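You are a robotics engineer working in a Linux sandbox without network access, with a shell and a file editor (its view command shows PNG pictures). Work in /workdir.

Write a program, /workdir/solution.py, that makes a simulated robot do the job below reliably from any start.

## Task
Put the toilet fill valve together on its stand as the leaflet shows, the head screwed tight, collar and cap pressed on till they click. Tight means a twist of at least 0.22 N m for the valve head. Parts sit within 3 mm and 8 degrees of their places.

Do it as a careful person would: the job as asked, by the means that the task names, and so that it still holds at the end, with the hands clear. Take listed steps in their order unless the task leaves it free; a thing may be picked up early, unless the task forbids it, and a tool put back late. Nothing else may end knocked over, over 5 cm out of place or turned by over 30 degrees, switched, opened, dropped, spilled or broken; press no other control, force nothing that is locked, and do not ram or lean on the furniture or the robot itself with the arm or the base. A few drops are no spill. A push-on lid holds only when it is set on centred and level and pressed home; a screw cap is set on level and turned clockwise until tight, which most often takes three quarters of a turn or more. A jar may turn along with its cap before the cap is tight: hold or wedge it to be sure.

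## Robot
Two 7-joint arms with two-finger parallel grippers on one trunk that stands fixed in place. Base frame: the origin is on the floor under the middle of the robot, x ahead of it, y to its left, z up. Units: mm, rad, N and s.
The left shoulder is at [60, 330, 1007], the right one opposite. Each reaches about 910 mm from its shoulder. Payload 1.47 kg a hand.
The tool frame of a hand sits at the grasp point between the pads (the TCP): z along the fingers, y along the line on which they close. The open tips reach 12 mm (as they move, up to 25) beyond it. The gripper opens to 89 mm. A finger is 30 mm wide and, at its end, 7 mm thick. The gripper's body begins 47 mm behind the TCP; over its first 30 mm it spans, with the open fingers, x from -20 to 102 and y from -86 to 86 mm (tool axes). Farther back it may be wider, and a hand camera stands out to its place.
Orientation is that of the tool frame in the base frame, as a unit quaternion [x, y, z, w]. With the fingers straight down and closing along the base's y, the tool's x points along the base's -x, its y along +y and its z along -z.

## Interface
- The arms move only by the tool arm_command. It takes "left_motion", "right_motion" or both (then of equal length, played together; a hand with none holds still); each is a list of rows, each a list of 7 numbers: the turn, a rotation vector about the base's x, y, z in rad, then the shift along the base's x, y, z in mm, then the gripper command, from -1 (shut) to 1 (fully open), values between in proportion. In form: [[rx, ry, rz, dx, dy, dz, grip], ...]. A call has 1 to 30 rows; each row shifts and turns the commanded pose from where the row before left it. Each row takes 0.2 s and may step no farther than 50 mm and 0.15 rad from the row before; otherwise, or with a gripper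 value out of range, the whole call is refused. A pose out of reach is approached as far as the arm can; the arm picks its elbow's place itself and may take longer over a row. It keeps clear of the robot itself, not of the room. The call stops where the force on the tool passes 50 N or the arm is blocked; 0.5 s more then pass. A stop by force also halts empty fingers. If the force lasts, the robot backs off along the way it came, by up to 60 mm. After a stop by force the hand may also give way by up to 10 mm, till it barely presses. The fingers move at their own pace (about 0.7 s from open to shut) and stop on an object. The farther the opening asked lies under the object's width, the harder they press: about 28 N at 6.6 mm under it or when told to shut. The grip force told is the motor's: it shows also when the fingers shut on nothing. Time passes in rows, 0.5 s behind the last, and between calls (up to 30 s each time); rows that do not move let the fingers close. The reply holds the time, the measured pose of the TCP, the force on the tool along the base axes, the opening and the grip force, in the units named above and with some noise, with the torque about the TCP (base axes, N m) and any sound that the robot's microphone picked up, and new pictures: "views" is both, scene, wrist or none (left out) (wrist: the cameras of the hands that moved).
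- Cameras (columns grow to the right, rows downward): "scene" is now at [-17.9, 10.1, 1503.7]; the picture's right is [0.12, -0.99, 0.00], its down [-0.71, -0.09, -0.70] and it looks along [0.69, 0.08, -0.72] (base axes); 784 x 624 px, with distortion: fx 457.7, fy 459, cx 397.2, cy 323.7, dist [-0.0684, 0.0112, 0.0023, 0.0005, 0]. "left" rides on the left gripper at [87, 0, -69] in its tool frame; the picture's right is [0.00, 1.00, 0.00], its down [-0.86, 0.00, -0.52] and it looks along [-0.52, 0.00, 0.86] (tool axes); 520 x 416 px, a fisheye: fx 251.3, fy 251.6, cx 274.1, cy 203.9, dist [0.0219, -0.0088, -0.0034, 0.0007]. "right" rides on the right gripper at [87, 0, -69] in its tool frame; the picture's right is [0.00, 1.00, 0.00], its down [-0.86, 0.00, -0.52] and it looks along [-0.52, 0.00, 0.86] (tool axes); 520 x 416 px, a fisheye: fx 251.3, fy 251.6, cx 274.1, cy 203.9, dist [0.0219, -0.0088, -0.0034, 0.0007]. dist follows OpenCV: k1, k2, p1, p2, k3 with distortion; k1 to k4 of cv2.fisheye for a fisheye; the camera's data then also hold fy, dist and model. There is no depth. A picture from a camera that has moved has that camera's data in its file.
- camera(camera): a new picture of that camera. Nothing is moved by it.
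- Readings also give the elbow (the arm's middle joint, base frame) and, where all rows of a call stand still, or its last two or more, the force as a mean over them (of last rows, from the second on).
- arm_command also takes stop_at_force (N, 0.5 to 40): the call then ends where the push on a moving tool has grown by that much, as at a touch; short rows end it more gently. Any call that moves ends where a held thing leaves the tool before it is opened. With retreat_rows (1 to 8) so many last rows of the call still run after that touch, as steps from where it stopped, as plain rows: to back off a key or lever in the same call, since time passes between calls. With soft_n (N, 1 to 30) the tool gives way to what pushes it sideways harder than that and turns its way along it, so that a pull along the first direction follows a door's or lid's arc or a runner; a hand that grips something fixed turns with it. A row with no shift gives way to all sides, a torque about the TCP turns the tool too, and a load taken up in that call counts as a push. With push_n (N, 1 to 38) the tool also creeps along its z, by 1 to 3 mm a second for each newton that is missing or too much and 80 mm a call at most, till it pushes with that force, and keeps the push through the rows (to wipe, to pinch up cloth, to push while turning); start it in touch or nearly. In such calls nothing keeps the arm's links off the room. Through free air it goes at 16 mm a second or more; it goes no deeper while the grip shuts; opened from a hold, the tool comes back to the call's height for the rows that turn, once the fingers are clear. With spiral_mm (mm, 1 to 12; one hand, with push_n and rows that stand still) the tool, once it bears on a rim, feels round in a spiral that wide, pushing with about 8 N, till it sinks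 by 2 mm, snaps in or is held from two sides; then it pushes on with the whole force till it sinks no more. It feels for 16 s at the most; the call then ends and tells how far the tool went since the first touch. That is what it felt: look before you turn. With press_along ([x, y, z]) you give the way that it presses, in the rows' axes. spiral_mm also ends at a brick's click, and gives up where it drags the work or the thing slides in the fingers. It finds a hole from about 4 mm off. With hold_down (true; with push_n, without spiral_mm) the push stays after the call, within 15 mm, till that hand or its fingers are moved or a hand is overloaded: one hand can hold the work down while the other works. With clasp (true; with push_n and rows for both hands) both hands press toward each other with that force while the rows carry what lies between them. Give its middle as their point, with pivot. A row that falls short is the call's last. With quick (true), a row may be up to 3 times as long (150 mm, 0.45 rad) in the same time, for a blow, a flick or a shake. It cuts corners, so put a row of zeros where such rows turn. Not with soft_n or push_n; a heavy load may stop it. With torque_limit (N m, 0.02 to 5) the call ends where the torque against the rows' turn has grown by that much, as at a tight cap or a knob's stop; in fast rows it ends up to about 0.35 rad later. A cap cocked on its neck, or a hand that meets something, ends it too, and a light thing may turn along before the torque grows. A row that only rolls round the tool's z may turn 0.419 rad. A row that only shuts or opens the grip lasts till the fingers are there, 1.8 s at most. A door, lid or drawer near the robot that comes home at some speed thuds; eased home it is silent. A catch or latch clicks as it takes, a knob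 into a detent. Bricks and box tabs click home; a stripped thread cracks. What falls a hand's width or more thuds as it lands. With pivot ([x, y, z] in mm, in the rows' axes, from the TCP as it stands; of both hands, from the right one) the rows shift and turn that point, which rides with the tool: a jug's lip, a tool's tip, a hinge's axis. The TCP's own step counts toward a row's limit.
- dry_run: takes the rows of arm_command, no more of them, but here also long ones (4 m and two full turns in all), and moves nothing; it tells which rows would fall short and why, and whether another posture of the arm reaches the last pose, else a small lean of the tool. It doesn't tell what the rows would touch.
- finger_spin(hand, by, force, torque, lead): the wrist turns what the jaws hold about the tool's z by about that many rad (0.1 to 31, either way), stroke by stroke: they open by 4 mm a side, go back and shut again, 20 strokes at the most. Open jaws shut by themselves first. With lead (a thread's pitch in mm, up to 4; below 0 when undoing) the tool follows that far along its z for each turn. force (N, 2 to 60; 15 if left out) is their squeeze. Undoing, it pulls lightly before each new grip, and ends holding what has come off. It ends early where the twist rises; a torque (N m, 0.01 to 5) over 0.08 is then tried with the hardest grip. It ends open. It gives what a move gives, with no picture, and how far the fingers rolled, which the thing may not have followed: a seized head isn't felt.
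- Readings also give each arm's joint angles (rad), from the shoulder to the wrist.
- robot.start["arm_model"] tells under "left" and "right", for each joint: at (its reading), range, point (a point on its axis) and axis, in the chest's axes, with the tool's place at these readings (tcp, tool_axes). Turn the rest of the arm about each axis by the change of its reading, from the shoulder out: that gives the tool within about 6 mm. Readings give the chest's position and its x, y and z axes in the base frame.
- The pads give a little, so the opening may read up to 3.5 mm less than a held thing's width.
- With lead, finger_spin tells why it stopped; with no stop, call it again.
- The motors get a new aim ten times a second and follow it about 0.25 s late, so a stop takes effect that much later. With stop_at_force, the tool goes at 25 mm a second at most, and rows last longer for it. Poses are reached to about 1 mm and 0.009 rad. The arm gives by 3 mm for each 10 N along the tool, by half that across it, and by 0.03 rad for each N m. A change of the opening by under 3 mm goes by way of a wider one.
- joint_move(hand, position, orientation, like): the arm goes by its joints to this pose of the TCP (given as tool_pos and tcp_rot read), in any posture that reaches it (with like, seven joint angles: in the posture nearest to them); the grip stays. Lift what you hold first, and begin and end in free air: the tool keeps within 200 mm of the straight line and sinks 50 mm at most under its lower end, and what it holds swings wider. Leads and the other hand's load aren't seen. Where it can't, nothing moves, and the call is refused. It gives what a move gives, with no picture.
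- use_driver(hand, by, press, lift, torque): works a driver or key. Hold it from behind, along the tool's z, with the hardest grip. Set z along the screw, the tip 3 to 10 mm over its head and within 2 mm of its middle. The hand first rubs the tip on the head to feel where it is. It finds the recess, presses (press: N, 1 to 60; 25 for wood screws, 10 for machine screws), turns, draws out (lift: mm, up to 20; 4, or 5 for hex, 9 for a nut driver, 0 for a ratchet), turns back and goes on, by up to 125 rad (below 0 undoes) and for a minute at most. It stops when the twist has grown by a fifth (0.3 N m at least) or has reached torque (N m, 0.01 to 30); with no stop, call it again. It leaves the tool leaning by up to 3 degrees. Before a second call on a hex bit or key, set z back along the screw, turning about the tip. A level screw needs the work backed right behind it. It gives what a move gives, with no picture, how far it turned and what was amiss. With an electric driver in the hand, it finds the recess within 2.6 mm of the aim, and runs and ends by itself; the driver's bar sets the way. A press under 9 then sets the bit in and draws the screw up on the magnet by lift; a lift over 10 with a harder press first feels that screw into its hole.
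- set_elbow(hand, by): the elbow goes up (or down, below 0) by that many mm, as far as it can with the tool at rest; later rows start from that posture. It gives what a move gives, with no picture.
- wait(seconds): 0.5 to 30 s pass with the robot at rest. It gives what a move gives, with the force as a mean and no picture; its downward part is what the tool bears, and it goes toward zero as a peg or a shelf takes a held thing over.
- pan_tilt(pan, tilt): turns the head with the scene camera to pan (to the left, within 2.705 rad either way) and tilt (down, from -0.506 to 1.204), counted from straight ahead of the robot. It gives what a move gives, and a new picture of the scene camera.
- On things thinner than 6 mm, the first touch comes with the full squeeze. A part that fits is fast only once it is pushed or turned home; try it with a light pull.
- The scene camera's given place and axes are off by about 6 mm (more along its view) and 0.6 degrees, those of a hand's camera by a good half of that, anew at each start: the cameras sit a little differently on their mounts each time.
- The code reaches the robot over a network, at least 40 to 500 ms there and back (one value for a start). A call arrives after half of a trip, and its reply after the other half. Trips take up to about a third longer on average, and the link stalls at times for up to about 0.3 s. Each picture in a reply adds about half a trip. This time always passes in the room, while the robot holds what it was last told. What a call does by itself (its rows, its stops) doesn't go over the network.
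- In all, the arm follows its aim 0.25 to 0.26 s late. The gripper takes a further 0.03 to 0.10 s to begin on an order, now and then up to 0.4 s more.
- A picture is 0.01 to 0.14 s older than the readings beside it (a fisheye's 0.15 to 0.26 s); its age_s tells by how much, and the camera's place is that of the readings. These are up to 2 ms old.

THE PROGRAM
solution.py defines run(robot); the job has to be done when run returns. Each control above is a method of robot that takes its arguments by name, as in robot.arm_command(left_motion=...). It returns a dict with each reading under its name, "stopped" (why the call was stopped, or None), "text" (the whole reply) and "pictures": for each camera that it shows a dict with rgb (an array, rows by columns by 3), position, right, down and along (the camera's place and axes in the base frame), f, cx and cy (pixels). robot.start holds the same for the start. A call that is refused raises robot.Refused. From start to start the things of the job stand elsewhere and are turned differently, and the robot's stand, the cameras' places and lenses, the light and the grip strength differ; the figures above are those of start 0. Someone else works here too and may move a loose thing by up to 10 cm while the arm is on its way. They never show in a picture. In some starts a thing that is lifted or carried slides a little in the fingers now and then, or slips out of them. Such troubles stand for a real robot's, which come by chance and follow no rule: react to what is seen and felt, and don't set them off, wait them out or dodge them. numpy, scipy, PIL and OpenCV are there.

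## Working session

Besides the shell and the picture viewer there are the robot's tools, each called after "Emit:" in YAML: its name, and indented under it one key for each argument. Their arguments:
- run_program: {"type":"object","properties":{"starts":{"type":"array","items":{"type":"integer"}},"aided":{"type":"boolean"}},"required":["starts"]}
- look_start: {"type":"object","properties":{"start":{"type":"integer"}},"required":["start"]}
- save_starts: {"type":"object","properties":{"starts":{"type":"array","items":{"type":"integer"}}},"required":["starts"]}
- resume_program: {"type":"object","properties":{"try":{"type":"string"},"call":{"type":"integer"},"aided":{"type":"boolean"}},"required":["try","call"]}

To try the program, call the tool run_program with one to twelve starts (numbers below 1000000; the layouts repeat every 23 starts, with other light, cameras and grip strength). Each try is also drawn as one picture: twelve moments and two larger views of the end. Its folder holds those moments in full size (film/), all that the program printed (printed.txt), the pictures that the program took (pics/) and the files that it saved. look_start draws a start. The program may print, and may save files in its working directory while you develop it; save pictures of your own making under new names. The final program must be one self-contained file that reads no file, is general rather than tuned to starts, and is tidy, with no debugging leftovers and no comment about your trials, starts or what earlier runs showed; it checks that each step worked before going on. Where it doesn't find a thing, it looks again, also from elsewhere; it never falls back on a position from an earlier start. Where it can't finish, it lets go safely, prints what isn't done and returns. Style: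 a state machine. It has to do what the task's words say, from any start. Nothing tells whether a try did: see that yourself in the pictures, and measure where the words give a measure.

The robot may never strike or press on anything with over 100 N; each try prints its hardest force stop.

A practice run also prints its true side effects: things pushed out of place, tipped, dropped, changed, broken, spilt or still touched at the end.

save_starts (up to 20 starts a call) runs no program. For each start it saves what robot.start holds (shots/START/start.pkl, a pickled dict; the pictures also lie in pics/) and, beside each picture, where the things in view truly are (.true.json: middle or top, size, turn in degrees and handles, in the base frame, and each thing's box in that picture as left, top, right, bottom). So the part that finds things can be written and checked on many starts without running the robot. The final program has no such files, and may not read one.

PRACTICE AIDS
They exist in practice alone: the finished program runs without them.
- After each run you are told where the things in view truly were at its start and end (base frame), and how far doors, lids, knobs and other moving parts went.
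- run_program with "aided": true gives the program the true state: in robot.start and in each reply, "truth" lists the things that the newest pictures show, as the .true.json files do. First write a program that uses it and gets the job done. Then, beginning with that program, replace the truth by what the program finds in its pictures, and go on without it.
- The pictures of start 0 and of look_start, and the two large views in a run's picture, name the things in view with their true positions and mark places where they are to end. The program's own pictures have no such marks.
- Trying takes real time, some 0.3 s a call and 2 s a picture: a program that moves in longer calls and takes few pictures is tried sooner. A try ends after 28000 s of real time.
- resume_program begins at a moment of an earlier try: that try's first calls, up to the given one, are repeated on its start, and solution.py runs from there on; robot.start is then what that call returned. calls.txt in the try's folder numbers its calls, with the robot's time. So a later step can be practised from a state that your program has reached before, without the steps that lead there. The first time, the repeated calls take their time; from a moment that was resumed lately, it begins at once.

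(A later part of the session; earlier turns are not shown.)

```bash
cd /workdir; ls; wc -l src/*.py; cat src/a_base.py src/b_arm.py
```

```text
__pycache__
brief.sh
build.sh
calls.sh
caltest.py
cam.py
crops.py
dev.py
devrun.py
drill.py
ed.py
exp_drop.py
exp_ref.py
exp_tilt.py
exp_undo.py
fake.py
falldata.py
fallstat.py
falltest.py
hs.py
last.sh
layouts.py
lib.py
likes.py
m.png
m2.png
mont.py
mount015.pkl
pics
plantest.py
pose1.py
rect.py
righttest.py
runs
sag.py
shapeba.py
shots
sightstat.py
solution.py
spir.py
spir2.py
src
src_v1
src_v2
src_v3
src_v4
src_v5
src_v6
src_v7
start0
stub.py
t.py
turns.py
upset2.py
uptest.py
valve.py
verify.py
views.py
why.py
   51 src/a_base.py
  206 src/b_arm.py
  251 src/c_view.py
  176 src/d_things.py
  280 src/e_world.py
  390 src/f_plan.py
  526 src/g_job.py
 1880 total
"""Assembles a toilet fill valve on its stand with two arms and their cameras.

Lengths are in mm, angles in rad, forces in N; places are in the robot's base frame.
"""
from dataclasses import dataclass, field, replace
from itertools import islice, product

import cv2
import numpy as np
from scipy.optimize import least_squares
from scipy.spatial import ConvexHull
from scipy.spatial.transform import Rotation

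UP = np.array([0.0, 0.0, 1.0])


# ---------------------------------------------------------------- geometry

def unit(v):
    return v / np.maximum(np.linalg.norm(v, axis=-1, keepdims=True), 1e-12)


def turn(rotvec):
    return Rotation.from_rotvec(rotvec).as_matrix()


def rotvec(matrix):
    return Rotation.from_matrix(matrix).as_rotvec()


def heading(azimuth):
    return np.array([np.cos(azimuth), np.sin(azimuth), 0.0])


def bearing(origin, target):
    return float(np.arctan2(target[1] - origin[1], target[0] - origin[0]))


def apart(a, b):
    """Distance seen from above."""
    return np.linalg.norm(np.asarray(a)[..., :2] - np.asarray(b)[..., :2], axis=-1)


def at_height(place, z):
    return np.array([place[0], place[1], z], float)


def attitude(azimuth, tilt):
    """Tool axes: fingers down, then raised by tilt toward azimuth, camera outward."""
    return turn(UP * azimuth) @ turn([0, -tilt, 0]) @ np.diag([1.0, -1.0, -1.0])


# ---------------------------------------------------------------- arms

class Trouble(Exception):
    """A step did not work; the job is taken up again from what can be seen."""


def require(condition, trouble):
    if not condition:
        raise Trouble(trouble)


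def knocked(stopped):
    """Whether a move ended because the arm met something."""
    return any(cause in (stopped or "") for cause in ("force", "blocked"))


class Chain:
    """Kinematics of one arm, for many postures at once."""

    def __init__(self, start, side):
        model = start["arm_model"][side]
        chest, frame = np.array(start["chest position"]), np.array(start["chest axes"])
        self.zero = np.array(model["at"])
        self.low, self.high = np.array(model["range"]).T
        self.points = np.array(model["point"]) @ frame + chest
        self.axes = unit(np.array(model["axis"]) @ frame)
        self.tcp = np.array(model["tcp"]) @ frame + chest
        self.tool = (np.array(model["tool_axes"]) @ frame).T
        self.shoulder = self.points[0]

    def forward(self, q):
        """Tool places, tool axes, and a point and the axis of each joint."""
        rot, shift = np.tile(np.eye(3), (len(q), 1, 1)), np.zeros((len(q), 3))
        points, axes = [], []
        for point, axis, angle in zip(self.points, self.axes, (q - self.zero).T):
            points.append(rot @ point + shift)
            axes.append(rot @ axis)
            step = turn(np.outer(angle, axis))
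            shift = shift + np.einsum("nij,nj->ni", rot, point - step @ point)
            rot = rot @ step
        return rot @ self.tcp + shift, rot @ self.tool, np.stack(points, 1), np.stack(axes, 1)

    def inverse(self, places, rots):
        """Elbow-up postures for tool poses, and which of them are within easy reach."""
        places, rots = np.reshape(places, (-1, 3)), np.reshape(rots, (-1, 3, 3))
        out = places - 200 * rots[:, :, 2] - self.shoulder
        q = np.tile([0, 0.3, 0, 1.7, 0, 0, 0], (len(places), 1))
        q[:, 0] = np.arctan2(out[:, 1], out[:, 0]) * self.axes[0, 2]
        roll = self.forward(q)[1].transpose(0, 2, 1) @ rots
        q[:, 6] = np.arctan2(roll[:, 1, 0] - roll[:, 0, 1], roll[:, 0, 0] + roll[:, 1, 1])
        q[:, 6] *= self.axes[6] @ self.tool[:, 2]
        for step in range(60):
            tcp, tool, points, axes = self.forward(q)
            error = np.c_[(places - tcp) / 300, rotvec(rots @ tool.transpose(0, 2, 1))]
            jac = np.concatenate([np.cross(axes, tcp[:, None] - points) / 300, axes], 2)
            jac[:, 2] = 0
            damping = np.eye(6) * (0.1 if step < 8 else 5e-4)
            gram = jac.transpose(0, 2, 1) @ jac + damping
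            move = (jac @ np.linalg.solve(gram, error[..., None]))[..., 0]
            move *= np.minimum(1, 0.25 / (np.abs(move).max(1, keepdims=True) + 1e-9))
            q = np.clip(q + move, self.low, self.high)
        easy = (np.linalg.norm(error, axis=1) < 3e-3) & (q[:, 3] > 0.62) & (q[:, 3] < 3.08) & (np.abs(q[:, 4]) < 1.9)
        return q, easy


class Arm:
    """One arm: its readings, the pose that it was last told, and its moves."""

    def __init__(self, robot, side):
        self.robot, self.side = robot, side
        self.chain = Chain(robot.start, side)
        self.shoulder = self.chain.shoulder
        self.grip = 1.0
        self.heard = ""
        self.mount, self.calibrated, self.calibrations = np.zeros(6), False, 0
        self.load = None        # what it holds, as a Body in the tool's frame
        self.span = 0.0         # how wide that is
        self.take(robot.start)
        self.settle()
        self.idle, self.parked = self.joints, False     # its posture while the other arm works

    def take(self, reply):
        self.reply = reply
        self.place = np.array(reply[self.side + "_tool_pos"])
        self.rot = Rotation.from_quat(reply[self.side + "_tcp_rot"]).as_matrix()
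        self.joints = np.array(reply[self.side + "_joint angles"])
        self.width = reply[self.side + "_grip_width"]
        self.force = np.array(reply.get(self.side + "_mean force", reply[self.side + "_force"]))
        self.torque = np.array(reply[self.side + "_wrist_torque"])
        self.heard += "".join(line for line in reply["text"].split("\n") if line.startswith("heard"))

    def settle(self):
        self.aim, self.aim_rot = self.place.copy(), self.rot.copy()

    def play(self, rows, **options):
        """Plays rows of turn and shift; tells why they were stopped, if they were."""
        for first in range(0, len(rows), 30):
            motion = [[float(v) for v in row] + [self.grip] for row in rows[first:first + 30]]
            self.take(self.robot.arm_command(**{self.side + "_motion": motion}, **options))
            pivot = self.aim_rot.T @ options.get("pivot", np.zeros(3))
            point = self.aim + self.aim_rot @ pivot
            for row in motion:
                point, self.aim_rot = point + row[3:6], turn(row[:3]) @ self.aim_rot
            self.aim = point - self.aim_rot @ pivot
            if stopped := self.reply["stopped"] or self.fallen_short():
                self.settle()
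                return stopped
        return None

    def fallen_short(self):
        off = np.linalg.norm(self.aim - self.place) > 10 + 1.2 * np.linalg.norm(self.force)
        return "out of reach" if off or np.linalg.norm(rotvec(self.aim_rot @ self.rot.T)) > 0.15 else None

    def slide(self, place, rot=None, step=30.0, **options):
        """Straight move of the tool."""
        shift = place - self.aim
        spin = np.zeros(3) if rot is None else rotvec(rot @ self.aim_rot.T)
        count = int(max(1, np.ceil(np.linalg.norm(shift) / step), np.ceil(np.linalg.norm(spin) / 0.13)))
        return self.play([np.r_[spin, shift] / count] * count, **options)

    def feel(self, place, step, force):
        """Straight move that ends at a touch; a stop that does not come again at the same place was none."""
        last = np.inf
        while stopped := self.slide(place, step=step, stop_at_force=force):
            if "force" not in stopped or np.linalg.norm(self.place - last) < 2.5:
                return stopped
            last = self.place
        return None

    def swing(self, place, rot):
        """Move by the joints into the elbow-up posture for a pose, and back if something is in the way."""
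        before = self.place, self.rot, self.joints
        stopped = self.bend(place, rot, self.chain.inverse(place, rot)[0][0])
        if knocked(stopped):
            self.bend(*before)
        return stopped

    def bend(self, place, rot, posture, halvings=2):
        """Move by the joints into a posture; in two halves if the whole is refused."""
        try:
            self.take(self.robot.joint_move(hand=self.side, position=place.tolist(), like=posture.tolist(),
                                            orientation=Rotation.from_matrix(rot).as_quat().tolist()))
        except self.robot.Refused:
            if not halvings:
                raise
            middle = (self.joints + posture) / 2
            tcp, tool, _, _ = self.chain.forward(middle[None])
            return self.bend(tcp[0], tool[0], middle, halvings - 1) or self.bend(place, rot, posture, halvings - 1)
        self.aim, self.aim_rot = place.copy(), rot.copy()
        if stopped := self.reply["stopped"] or self.fallen_short():
            self.settle()
        return stopped

    def raise_elbow(self):
        """Brings an elbow that sticks out to the side up over the arm, away from any wall."""
        self.take(self.robot.set_elbow(hand=self.side, by=100))
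        self.settle()

    def trim(self, place, within):
        """Small moves until the measured place is the wanted one."""
        for _ in range(3):
            if np.linalg.norm((place - self.place) / within) < 1:
                return
            self.slide(self.aim + 0.7 * (place - self.place))

    def relax(self):
        """Takes the load off the tool."""
        self.slide(self.place)

    def bear_down(self, force):
        """Small moves until the tool pushes down with a force, and with little to the side."""
        for _ in range(6):
            self.rest()
            excess = self.force - UP * force
            if abs(excess[2]) < 1 + force / 15 and np.hypot(*excess[:2]) < 2.5 + force / 10:
                return
            self.slide(self.aim + np.clip(excess * [0.35, 0.35, 0.9], -8, 8))

    def twist(self, angle, give, **options):
        """Turns the tool clockwise about the upright through the TCP; tells whether a torque limit stopped it.

        It gives way by some mm for each N from the side.
        """
        count = int(np.ceil(angle / 0.101))
        stopped = self.play([np.r_[-UP * angle, give * self.force[:2], 0] / count] * count, **options)
        require(not stopped or "torque" in stopped, f"the {self.side} hand could not turn on: {stopped}")
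        return bool(stopped)

    def rest(self):
        self.take(self.robot.wait(seconds=0.5))

    def open_to(self, width):
        self.grip = float(np.clip(width / 44.5 - 1, -1, 1))
        self.play([np.zeros(6)])

    def look(self):
        self.rest()
        return View(self.robot.camera(camera=self.side)["pictures"][self.side], self.mount, self)

    def carry(self, body):
        self.load = body.within(self.place, self.rot)

    def carried(self):
        return Body(self.load.shape, self.place + self.rot @ self.load.foot, self.rot @ self.load.rot)
```

```bash
cd /workdir; cat src/g_job.py | head -420
```

```text
# ---------------------------------------------------------------- the job

PATIENCE = 70       # steps that one part may take
KNOCKS = 6          # unexpected touches that one part may cost
LOOSE = 0.12        # N m under which the valve head has not reached its seat
AMPLE = 0.35        # N m to which it is tightened: well over the 0.22 that are asked for
NUDGE = 0.012       # rad by which it is turned between two readings of that twist
GOES = (            # at tightening it: the push that keeps the stand still, and the twist that will do if something slips
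    (14, 0.29), (19, 0.27), (10, 0.25), (16, 0.23))
SEARCHES = (        # for each search, how far to its side each hand goes to look, and at what tilt
    ((1, 0), 0.8), ((0.5, -0.25), 0.55), ((0.8, 0.25), 1.0), ((1, 0), 0.6), ((0.6, 0.1), 0.9))


class Job:
    """The state machine: each state does one step, checks it, and returns the state that follows."""

    def __init__(self, robot):
        self.robot = robot
        self.arms = [Arm(robot, side) for side in ("left", "right")]
        self.world = World(robot.start["head pan, tilt"][0])
        self.planner = Planner(self.world, self.arms)
        self.arm = self.arms[0]         # the arm at work
        self.todo = list(PARTS)
        self.take = self.give = None    # the holds that take the part up and put it down
        self.spot = None                # where it is put down on its way, if it can't go straight to the stand
        self.trying = None              # the hold and the place at which the hand is about to take it or leave it
        self.sweep = 0.0                # half of a stroke that turns the head
        self.goes = list(GOES)          # that are left for tightening it
        self.felt = None                # the height at which the part was let go on the stand
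        self.steps = self.searches = self.knocks = 0    # since the last part was done

    @property
    def part(self):
        return self.todo[0]

    def step(self, state):
        self.steps += 1
        if self.steps > PATIENCE or self.knocks > KNOCKS or state == self.finish:
            return self.finish()
        return self.attempt(state)

    def attempt(self, action, *arguments):
        """Does a step; whatever goes wrong in it leads to the recovery, so that a hand is never left as it is."""
        try:
            return action(*arguments)
        except Exception as trouble:
            print(f"Setback: {trouble}.")
            return self.recover

    # ------------------------------------------------------------ moves

    def free_move(self, stopped):
        self.knocks += knocked(stopped)
        require(not stopped, f"the {self.arm.side} arm was stopped: {stopped}")

    def travel(self, arm, place, rot):
        """Up and in, across by the joints, and carefully out and down to a pose."""
        start, end = self.planner.way(arm, place, rot)
        self.arm, arm.parked = arm, False
        for corner in (at_height(arm.aim, start[2]), start):
            if np.linalg.norm(corner - arm.aim) > 1:
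                self.free_move(arm.slide(corner, step=15))
        self.free_move(arm.swing(end, rot))
        if end[2] < place[2] - 1:
            self.free_move(arm.slide(at_height(end, place[2]), step=20))
        for corner in (at_height(place, arm.aim[2]), place):
            if np.linalg.norm(corner - arm.aim) > 1:
                self.free_move(arm.feel(corner, 5, 6))

    def park(self, arm):
        if not arm.parked:
            self.travel(arm, *self.planner.parking(arm))
            arm.idle, arm.parked = arm.joints, True

    def go(self, arm, place, rot):
        self.park(self.planner.other(arm))
        self.travel(arm, place, rot)

    def unplaced(self):
        return [kind for kind in THINGS if kind not in self.world.stack]

    # ------------------------------------------------------------ finding things

    def begin(self):
        self.world.observe(View(self.robot.start["pictures"]["scene"]), THINGS, rough=True)
        for arm in self.arms:
            self.arm = arm
            arm.raise_elbow()
            self.free_move(arm.swing(*self.planner.parking(arm)))
            arm.idle, arm.parked = arm.joints, True
        return self.search

    def search(self):
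        """Looks over the table with the head's camera, then with each hand's from two places."""
        if self.searches == len(SEARCHES):
            return self.finish
        shares, tilt = SEARCHES[self.searches]
        if self.searches:
            self.world.upset.setdefault(self.part, self.world.middle())
        self.searches += 1
        for arm in self.arms:
            self.park(arm)
        self.world.observe(View(self.robot.camera(camera="scene")["pictures"]["scene"]), self.unplaced(), rough=True)
        for arm in self.arms:
            arm.open_to(89)
            for share in shares:
                self.go(arm, *self.planner.lookout(arm, share, tilt))
                self.world.observe(arm.look(), self.unplaced())
            if self.needs_calibration(arm):
                self.calibrate_hand(arm)
        require(self.world.where(STAND) is not None, "the stand is not to be seen")
        return self.review if self.world.where(self.part) is None else self.choose

    def needs_calibration(self, arm):
        wanted = not arm.calibrated and arm.calibrations < 4 and self.world.where(STAND) is not None
        return wanted and len(self.planner.stand_views(arm)) >= 3

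    def calibrate_hand(self, arm):
        """Finds how a hand's camera sits on its mount, and the table's height, from views of the stand."""
        views, foot = [], self.world.where(STAND)
        arm.calibrations += 1
        for pose in self.planner.stand_views(arm):
            self.go(arm, *pose)
            views.append(arm.look())
            self.world.observe(views[-1], [STAND])
            if self.world.where(STAND) is None or apart(self.world.where(STAND), foot) > 25:
                return
        table_known = any(each.calibrated for each in self.arms)
        mount, foot, misfit = calibrate(views, foot, self.world.stack_bodies, 1 if table_known else 20)
        if misfit < 0.7:
            arm.mount, arm.calibrated, self.world.table = mount, True, foot[2]
            self.world.note(STAND, foot)

    # ------------------------------------------------------------ taking a part up

    def plan(self):
        upright = leaning(self.world.body(self.part)) < 0.5
        way = upright and self.planner.delivery(self.part) or self.planner.righting(self.part)
        if way is None:
            self.world.doubt(self.part)
            raise Trouble(f"the {self.part.name} is out of reach")
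        self.take, self.give, self.spot = way

    def choose(self):
        if self.world.where(self.part) is None or self.world.where(STAND) is None:
            return self.search
        for arm in self.arms:
            if self.needs_calibration(arm):
                self.calibrate_hand(arm)
                return self.choose
        self.plan()
        return self.approach

    def approach(self):
        """Goes over the part and looks whether it and its neighbours are still where they were."""
        before, arm = self.take, self.take.arm
        self.trying = before, self.world.where(self.part)
        over = at_height(before.tcp(self.world.where(self.part)), self.world.table + before.top)
        self.go(arm, over, before.rot)
        arm.open_to(89)
        if self.part not in self.world.observe(arm.look(), self.unplaced()):
            return self.rethink
        if self.world.where(self.part) is None or self.world.where(STAND) is None:
            return self.search
        self.plan()
        same = self.take.arm is arm and np.linalg.norm(rotvec(self.take.rot @ before.rot.T)) < 0.14
        if same and apart(over, self.take.tcp(self.world.where(self.part))) < 25:
            return self.grasp
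        return self.approach

    def grasp(self):
        """Looks at the part once more from close by, takes hold of it and lifts it."""
        part, arm, world = self.part, self.arm, self.world
        place, axis = world.where(part), world.body(part).rot[:, 2]
        self.free_move(arm.slide(at_height(self.take.tcp(place), arm.aim[2]), self.take.rot))
        arm.open_to(self.take.width + PLAY)
        self.free_move(arm.feel(self.take.tcp(place) + UP * PEEK, 5, 5))
        if part not in world.observe(arm.look(), [part]) or world.where(part) is None:
            return self.rethink
        body = world.body(part)
        if apart(place, world.where(part)) > 8 or axis @ body.rot[:, 2] < 0.95:
            return self.choose
        self.take.azimuth += np.cross(axis, body.rot[:, 2])[2]
        self.close_on(self.take, body)
        world.note(part, None)
        self.free_move(arm.slide(arm.aim + UP * 50, step=10))
        self.check_grip()
        self.trying = None
        return self.offer if self.spot is None else self.set_down

    def rethink(self):
        """Doubts the place and the hold from which the part did not show."""
        self.world.doubt(self.part)
        self.give_up_hold()
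        return self.choose

    def give_up_hold(self):
        if self.trying:
            self.planner.failed.append(self.trying)
        self.trying = None

    def close_on(self, hold, body):
        """Lowers the open fingers round the part and shuts them."""
        arm, waist = self.arm, body.world(UP * self.part.waist)
        place = hold.tcp(at_height(waist, body.lowest()))
        self.world.disturb(self.part, waist)
        self.free_move(arm.slide(at_height(place, arm.aim[2]), hold.rot))
        if arm.feel(place + UP, 4, 4):
            require(arm.place[2] < place[2] + 3, f"a finger met something beside the {self.part.name}")
            place = at_height(place, arm.place[2] + 1)
        arm.trim(place, (1.5, 1.5, 0.9))
        arm.open_to(0)
        arm.span = arm.width
        usual = leaning(body) <= 0.5 and hold.width == self.part.width
        require(abs(arm.width - hold.width) < 4 if usual else arm.width > 4,
                f"the fingers have not shut on the {self.part.name} as they should")
        across = arm.rot[:, 1]
        arm.carry(replace(body, foot=body.foot - across * ((waist - arm.place) @ across)))

    def check_grip(self):
        require(abs(self.arm.width - self.arm.span) < 4, f"the {self.part.name} is not in the fingers as it should be")

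    def let_go(self):
        """Takes the load off the hand and opens the fingers."""
        arm = self.arm
        arm.relax()
        arm.open_to(max(arm.span, arm.width) + PLAY)
        arm.load = None

    def put_aside(self):
        """Chooses a free spot for a part that is held badly."""
        arm = self.arm
        tilts = sorted(LEAVING_TILTS, key=lambda tilt: leaning(arm.load.within(0, attitude(0, tilt).T)))
        origin = self.world.upset[self.part]
        way = next((way for tilt in tilts
                    for way in self.planner.leavings(self.part, arm, arm.width, arm.load, tilt, origin)), None)
        require(way, f"no free spot for the {self.part.name}")
        (self.give, self.spot), arm.span = way, arm.width
        return self.set_down

    def set_down(self):
        """Puts the part on a free spot of the table, to be taken up anew."""
        arm, part, world = self.arm, self.part, self.world
        self.trying = self.give, self.spot
        self.go(arm, self.give.tcp(self.spot) + UP * 60, self.give.rot)
        self.trying = None
        self.check_grip()
        world.observe(arm.look(), [kind for kind in self.unplaced() if kind is not part], [arm.carried()])
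        if self.planner.room_at(part, self.spot) < 12:
            return self.put_aside
        ground = max(arm.place[2] - arm.carried().lowest() - 6, reach_below(arm.width, arm.rot) + 1.5)
        place = arm.aim + UP * (world.table + ground - arm.place[2])
        if not arm.feel(place + UP * 18, 5, 4):
            arm.slide(place, step=2, stop_at_force=4)
        self.check_grip()
        world.expect(part, arm.carried())
        self.let_go()
        self.free_move(arm.slide(arm.aim + UP * 70, step=10))
        world.observe(arm.look(), [part])
        return self.choose

    # ------------------------------------------------------------ putting it on the stand

    def offer(self):
        """Brings the part before the stand and measures both in one picture, till two pictures agree."""
        arm, world = self.arm, self.world
        self.go(arm, *self.planner.viewpoint(self.give, self.part, (0, 0.5, -0.5, 1, -1)))
        for _ in range(3):
            view, stand = arm.look(), world.where(STAND)
            self.check_grip()
            body, support = fit_held(view, arm.carried(), arm.rot[:, 1])
            require(support > 0.3, f"the {self.part.name} has moved in the fingers")
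            foot, support = locate(view, world.stack_bodies(stand), [body], 8)
            if support < 0.45:
                return self.follow_stand(view, body)
            world.note(STAND, foot)
            if apart(foot, stand) < 1.2:
                break
        arm.carry(body)
        return self.insert

    def follow_stand(self, view, held):
        shown = STAND in self.world.observe(view, [STAND], [held])
        require(shown and self.world.where(STAND) is not None, "the stand is not where it was")
        give = self.planner.fittings(self.part).get((self.arm, self.give.tilt))
        require(give, "the stand has been moved out of reach")
        self.give = give
        return self.offer

    def tcp_for(self, height, rot):
        """The place of the tool that has the held part on the stand's axis, its foot at a height."""
        return self.world.where(STAND) + UP * height - rot @ self.arm.load.foot

    def foot_height(self):
        return self.arm.carried().foot[2] - self.world.table

    def insert(self):
        """Feels the part onto the stack."""
        arm, part = self.arm, self.part
        self.free_move(arm.slide(at_height(self.tcp_for(0, self.give.rot), arm.aim[2]), self.give.rot, step=15))
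        over = self.tcp_for(part.entry + 3.5, arm.rot)
        self.free_move(arm.slide(arm.aim + over - arm.place, step=5, stop_at_force=5))
        arm.trim(over, (0.6, 0.6, 1.5))
        arm.slide(arm.aim - UP * 9, step=1.5, stop_at_force=4)
        self.check_grip()
        if self.foot_height() > part.entry - 3:
            self.feel_round()
        return self.lower

    def feel_round(self):
        """Slides the part lightly over the rim in a spiral till it sinks in."""
        arm = self.arm
        middle, rim = arm.aim - UP * 4, max(self.part.entry, self.foot_height() - 0.5)
        spiral = [middle + heading(angle) * 0.19 * angle for angle in np.sqrt(np.arange(1, 61) * 9.5)]
        for first in range(0, len(spiral), 4):
            arm.play([np.r_[0, 0, 0, shift] for shift in np.diff([arm.aim, *spiral[first:first + 4]], axis=0)])
            self.check_grip()
            if self.foot_height() < rim - 3:
                arm.slide(at_height(arm.place, arm.aim[2]))
                return
        raise Trouble(f"the {self.part.name} does not go on")

    def lower(self):
        """Lowers the part till it rests; where it rubs on the tube, it goes on from where it has stopped."""
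        arm, part, before = self.arm, self.part, np.inf
        while part.rest + 15 < self.foot_height() < before - 1:
            before = self.foot_height()
            arm.slide(arm.aim - UP * (before - part.rest - 6), step=5, stop_at_force=8)
            self.check_grip()
        arm.slide(arm.aim - UP * (self.foot_height() - part.rest + 7), step=1.5, stop_at_force=4)
        self.check_grip()
        return self.press if part.fixing == "click" else self.release

    def press(self):
        """Presses the held part home till it clicks."""
        arm = self.arm
        for force in (8, 15, 21, 28):
            if not self.clicked():
                arm.bear_down(force)
        return self.release

    def clicked(self):
        return any(sound in arm.heard for arm in self.arms for sound in ("snap", "click"))

    def release(self):
        arm = self.arm
        self.felt = self.foot_height()
        self.let_go()
        viewpoint, _ = self.planner.viewpoint(self.give, self.part)
        self.free_move(arm.slide(at_height(arm.aim, viewpoint[2] + 10), step=10))
        self.free_move(arm.slide(viewpoint))
        return self.inspect

    def inspect(self):
        """Looks whether the part sits where it belongs."""
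        part, world = self.part, self.world
        world.stack.pop(part, None)
        view, height = self.arm.look(), None
        if self.felt is not None and abs(self.felt - part.rest) < 2.5:
            height = world.height_on_stand(view, part, part.rest - 1, part.rest + 1)
        if height is None:
            height = world.height_on_stand(view, part, part.seat, part.entry + 3)
        if height is None:
            world.observe(view, self.unplaced())
            return self.choose
        world.stack[part] = height
        world.note(part, None)
        if height > part.rest + 2.5 or (part.fixing == "click" and not self.clicked()):
            return self.regrip
        return self.grip_head if part.fixing == "screw" else self.next_part

    def next_part(self):
        part = self.todo.pop(0)
        self.world.stack[part], self.planner.failed = part.seat, []
        self.steps = self.searches = self.knocks = 0
        for arm in self.arms:
            arm.heard = ""
        return self.choose if self.todo else self.finish

    # ------------------------------------------------------------ screwing the head on

    def grip_head(self):
        """Brings the open fingers over the head, turned as far back as they go."""
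        hold, self.sweep = self.planner.stroke()
        self.give = replace(hold, azimuth=hold.azimuth + self.sweep)
        foot = self.world.where(STAND) + UP * self.world.stack[HEAD]
        self.go(hold.arm, hold.tcp(foot) + UP * LIFT, hold.rot)
        self.arm.open_to(HEAD.width + PLAY)
        self.free_move(self.arm.slide(self.arm.aim, self.give.rot))
        return self.screw

    def take_head(self):
        """Looks whether the head is still where it was, and shuts the fingers on it."""
        world, last = self.world, self.world.stack[HEAD]
        height = world.height_on_stand(self.arm.look(), HEAD, max(HEAD.seat, last - 3), last + 1.5)
        require(height is not None, "the valve head is not where it was")
        world.stack[HEAD] = height
        self.close_on(self.give, Body(HEAD.shape, world.where(STAND) + UP * height))

    def leave_head(self):
        """Opens the fingers, lifts them and turns them back."""
        self.let_go()
        self.free_move(self.arm.slide(self.arm.aim + UP * LIFT, step=15))
        self.free_move(self.arm.slide(self.arm.aim, self.give.rot))

    def screw(self):
        """One clockwise stroke, bearing down and giving way sideways so that the stand stays where it is."""
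        arm, pieces = self.arm, int(np.ceil(2 * self.sweep / 0.61))
        self.take_head()
        arm.slide(arm.aim - UP * 7, step=4)
        stiff = any(arm.twist(2 * self.sweep / pieces, 0.35, torque_limit=0.18) or arm.torque[2] > 0.15
                    for _ in range(pieces))
        if stiff and self.world.stack[HEAD] > HEAD.seat + 3:
            arm.slide(arm.aim, self.give.rot)
            raise Trouble("the valve head jams")
        self.leave_head()
        return self.tighten if stiff else self.screw
```

```bash
cd /workdir; sed -n 420,530p src/g_job.py; cat /tmp/e.py; cat ed.py; cat build.sh; cat stub.py
```

```text
    def tighten(self):
        """Turns the head on till it is tight; if the stand or the fingers slip before that, again with another push."""
        push, enough = self.goes[0]
        self.take_head()
        self.arm.bear_down(push)
        twist = self.wind_up()
        self.leave_head()
        if twist > enough:
            print(f"The valve head has taken a twist of {twist:.2f} N m.")
            return self.next_part
        if twist < LOOSE:
            return self.screw
        self.goes.pop(0)
        return self.tighten if self.goes else self.finish

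    def wind_up(self):
        """Turns in small steps till the twist at rest is ample or grows no more; tells the most that it lastingly was."""
        readings, lasting = [0.0] * 3, [0.0]
        for _ in range(int(min(2 * self.sweep, 0.6) / NUDGE)):
            self.arm.twist(NUDGE, 0.15)
            readings.append(self.arm.torque[2])
            lasting.append(np.mean(readings[-4:]))
            if lasting[-1] > AMPLE or np.argmax(lasting) < len(lasting) - 12:
                break
        return max(lasting)

    # ------------------------------------------------------------ setbacks

    def threaded(self):
        """Whether the held part is on the stand rather than above or beside it."""
        stand = self.world.where(STAND)
        over = stand is not None and apart(self.arm.carried().foot, stand) < 12
        return over and self.foot_height() < self.part.entry - 3

    def recover(self):
        """Frees the hand, keeping hold of a part that would fall."""
        self.give_up_hold()
        if not self.withdraw():
            return self.put_aside
        return self.review if self.world.where(self.part) is None else self.choose

    def withdraw(self):
        """Lifts the hand, opened first unless it holds a loose part; tells whether it is empty."""
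        arm = self.arm
        arm.rest()
        arm.relax()
        if arm.load is not None and arm.width > 4 and not self.threaded():
            arm.slide(arm.aim + UP * 20, step=10)
            return False
        if arm.grip == -1:
            self.world.disturb(self.part, arm.place)
            self.let_go()
        if arm.aim[2] < self.world.table + HIGH - 40:
            arm.slide(at_height(arm.aim, self.world.table + HIGH - 30), step=10)
        return True

    def review(self):
        """Goes to look at the stand."""
        if self.world.where(STAND) is None or not any(arm.calibrated for arm in self.arms):
            return self.search
        self.give, self.felt = self.planner.fitting(self.part), None
        self.go(self.give.arm, *self.planner.viewpoint(self.give, self.part))
        self.arm.open_to(89)
        self.world.observe(self.arm.look(), [STAND])
        return self.search if self.world.where(STAND) is None else self.inspect

    def regrip(self):
        """Takes hold again of a part that is on the stand but not home."""
        part, world = self.part, self.world
        height = part.rest if world.stack[part] < part.rest + 4 else world.stack[part]
        foot, self.give = world.where(STAND) + UP * height, self.planner.fitting(part)
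        self.go(self.give.arm, at_height(self.give.tcp(foot), world.table + self.give.top), self.give.rot)
        self.arm.open_to(part.width + PLAY)
        self.close_on(self.give, Body(part.shape, foot))
        del world.stack[part]
        if self.threaded():
            return self.lower
        self.free_move(self.arm.slide(self.arm.aim + UP * 20, step=5))
        return self.offer

    # ------------------------------------------------------------ the end

    def empty_hand(self):
        self.give_up_hold()
        if not self.withdraw():
            self.put_aside()
            self.set_down()

    def finish(self):
        """Puts down what is still held, takes the hands away and tells how far the job got."""
        for _ in range(5):
            if self.arm.grip == -1:
                self.attempt(self.empty_hand)
        for arm in self.arms:
            self.attempt(self.park, arm)
        if self.todo:
            print("Not done: " + ", ".join(part.name for part in self.todo) + ".")
        else:
            print("The fill valve is put together.")


def run(robot):
    job = Job(robot)
    state = job.begin
    while state:
        state = job.step(state)
import pickle,numpy as np,sys
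sys.path.insert(0,'/workdir')
import devrun
from valve import *
log=pickle.load(open('runs/047_start326/log.pkl','rb'))
job=devrun.loads(log['states'][0][1]); a=job.arms[1]
print(a.chain.points,a.chain.axes,a.chain.zero)
q0=a.joints; q1=np.array([0.162, -0.546, 0.0, 1.953, -0.003, 1.133, 0.002])
Q=np.linspace(q0,q1,9); tcp,tool,P,ax=a.chain.forward(Q)
for q,t,p,x in zip(Q,tcp,P,ax): print(q[:4],t.round(),'j2',p[2].round(),'elbow',p[3].round(),'axis',x[3],'j4',p[4].round(),'wrist',p[5].round())
print()
Q=np.array([[0.948, -0.216, -0.719, 1.997, -0.101, 1.21, -2.33],[0.859, -0.227, -0.644, 1.991, -0.08, 1.21, -2.203],[0.726, -0.248, -0.531, 1.99, -0.051, 1.199, -2.033],[0.798, -0.272, -0.592, 1.983, -0.082, 1.206, -1.932],[0.475, -0.335, -0.302, 1.974, -0.01, 1.182, -1.389]]);tcp,tool,P,ax=a.chain.forward(Q)
for q,t,p,x in zip(Q,tcp,P,ax): print(q[:4],t.round(),'j2',p[2].round(),'elbow',p[3].round(),'axis',x[3],'j4',p[4].round(),'wrist',p[5].round())
def sub(p,*pairs):
    s=open(p).read()
    for a,b in pairs:
        assert s.count(a)==1,(p,a,s.count(a))
        s=s.replace(a,b)
    open(p,'w').write(s)
def between(p,a,b,new):
    s=open(p).read(); i=s.index(a); j=s.index(b,i) if b else len(s); open(p,'w').write(s[:i]+new+s[j:])
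A,B,C,D,E,F,G=('/workdir/src/'+n+'.py' for n in 'a_base b_arm c_view d_things e_world f_plan g_job'.split())
cat /workdir/src/[a-z]_*.py > /workdir/valve.py
import sys; sys.path.insert(0,'/workdir')
import devrun
def run(robot): devrun.drive(robot)
```

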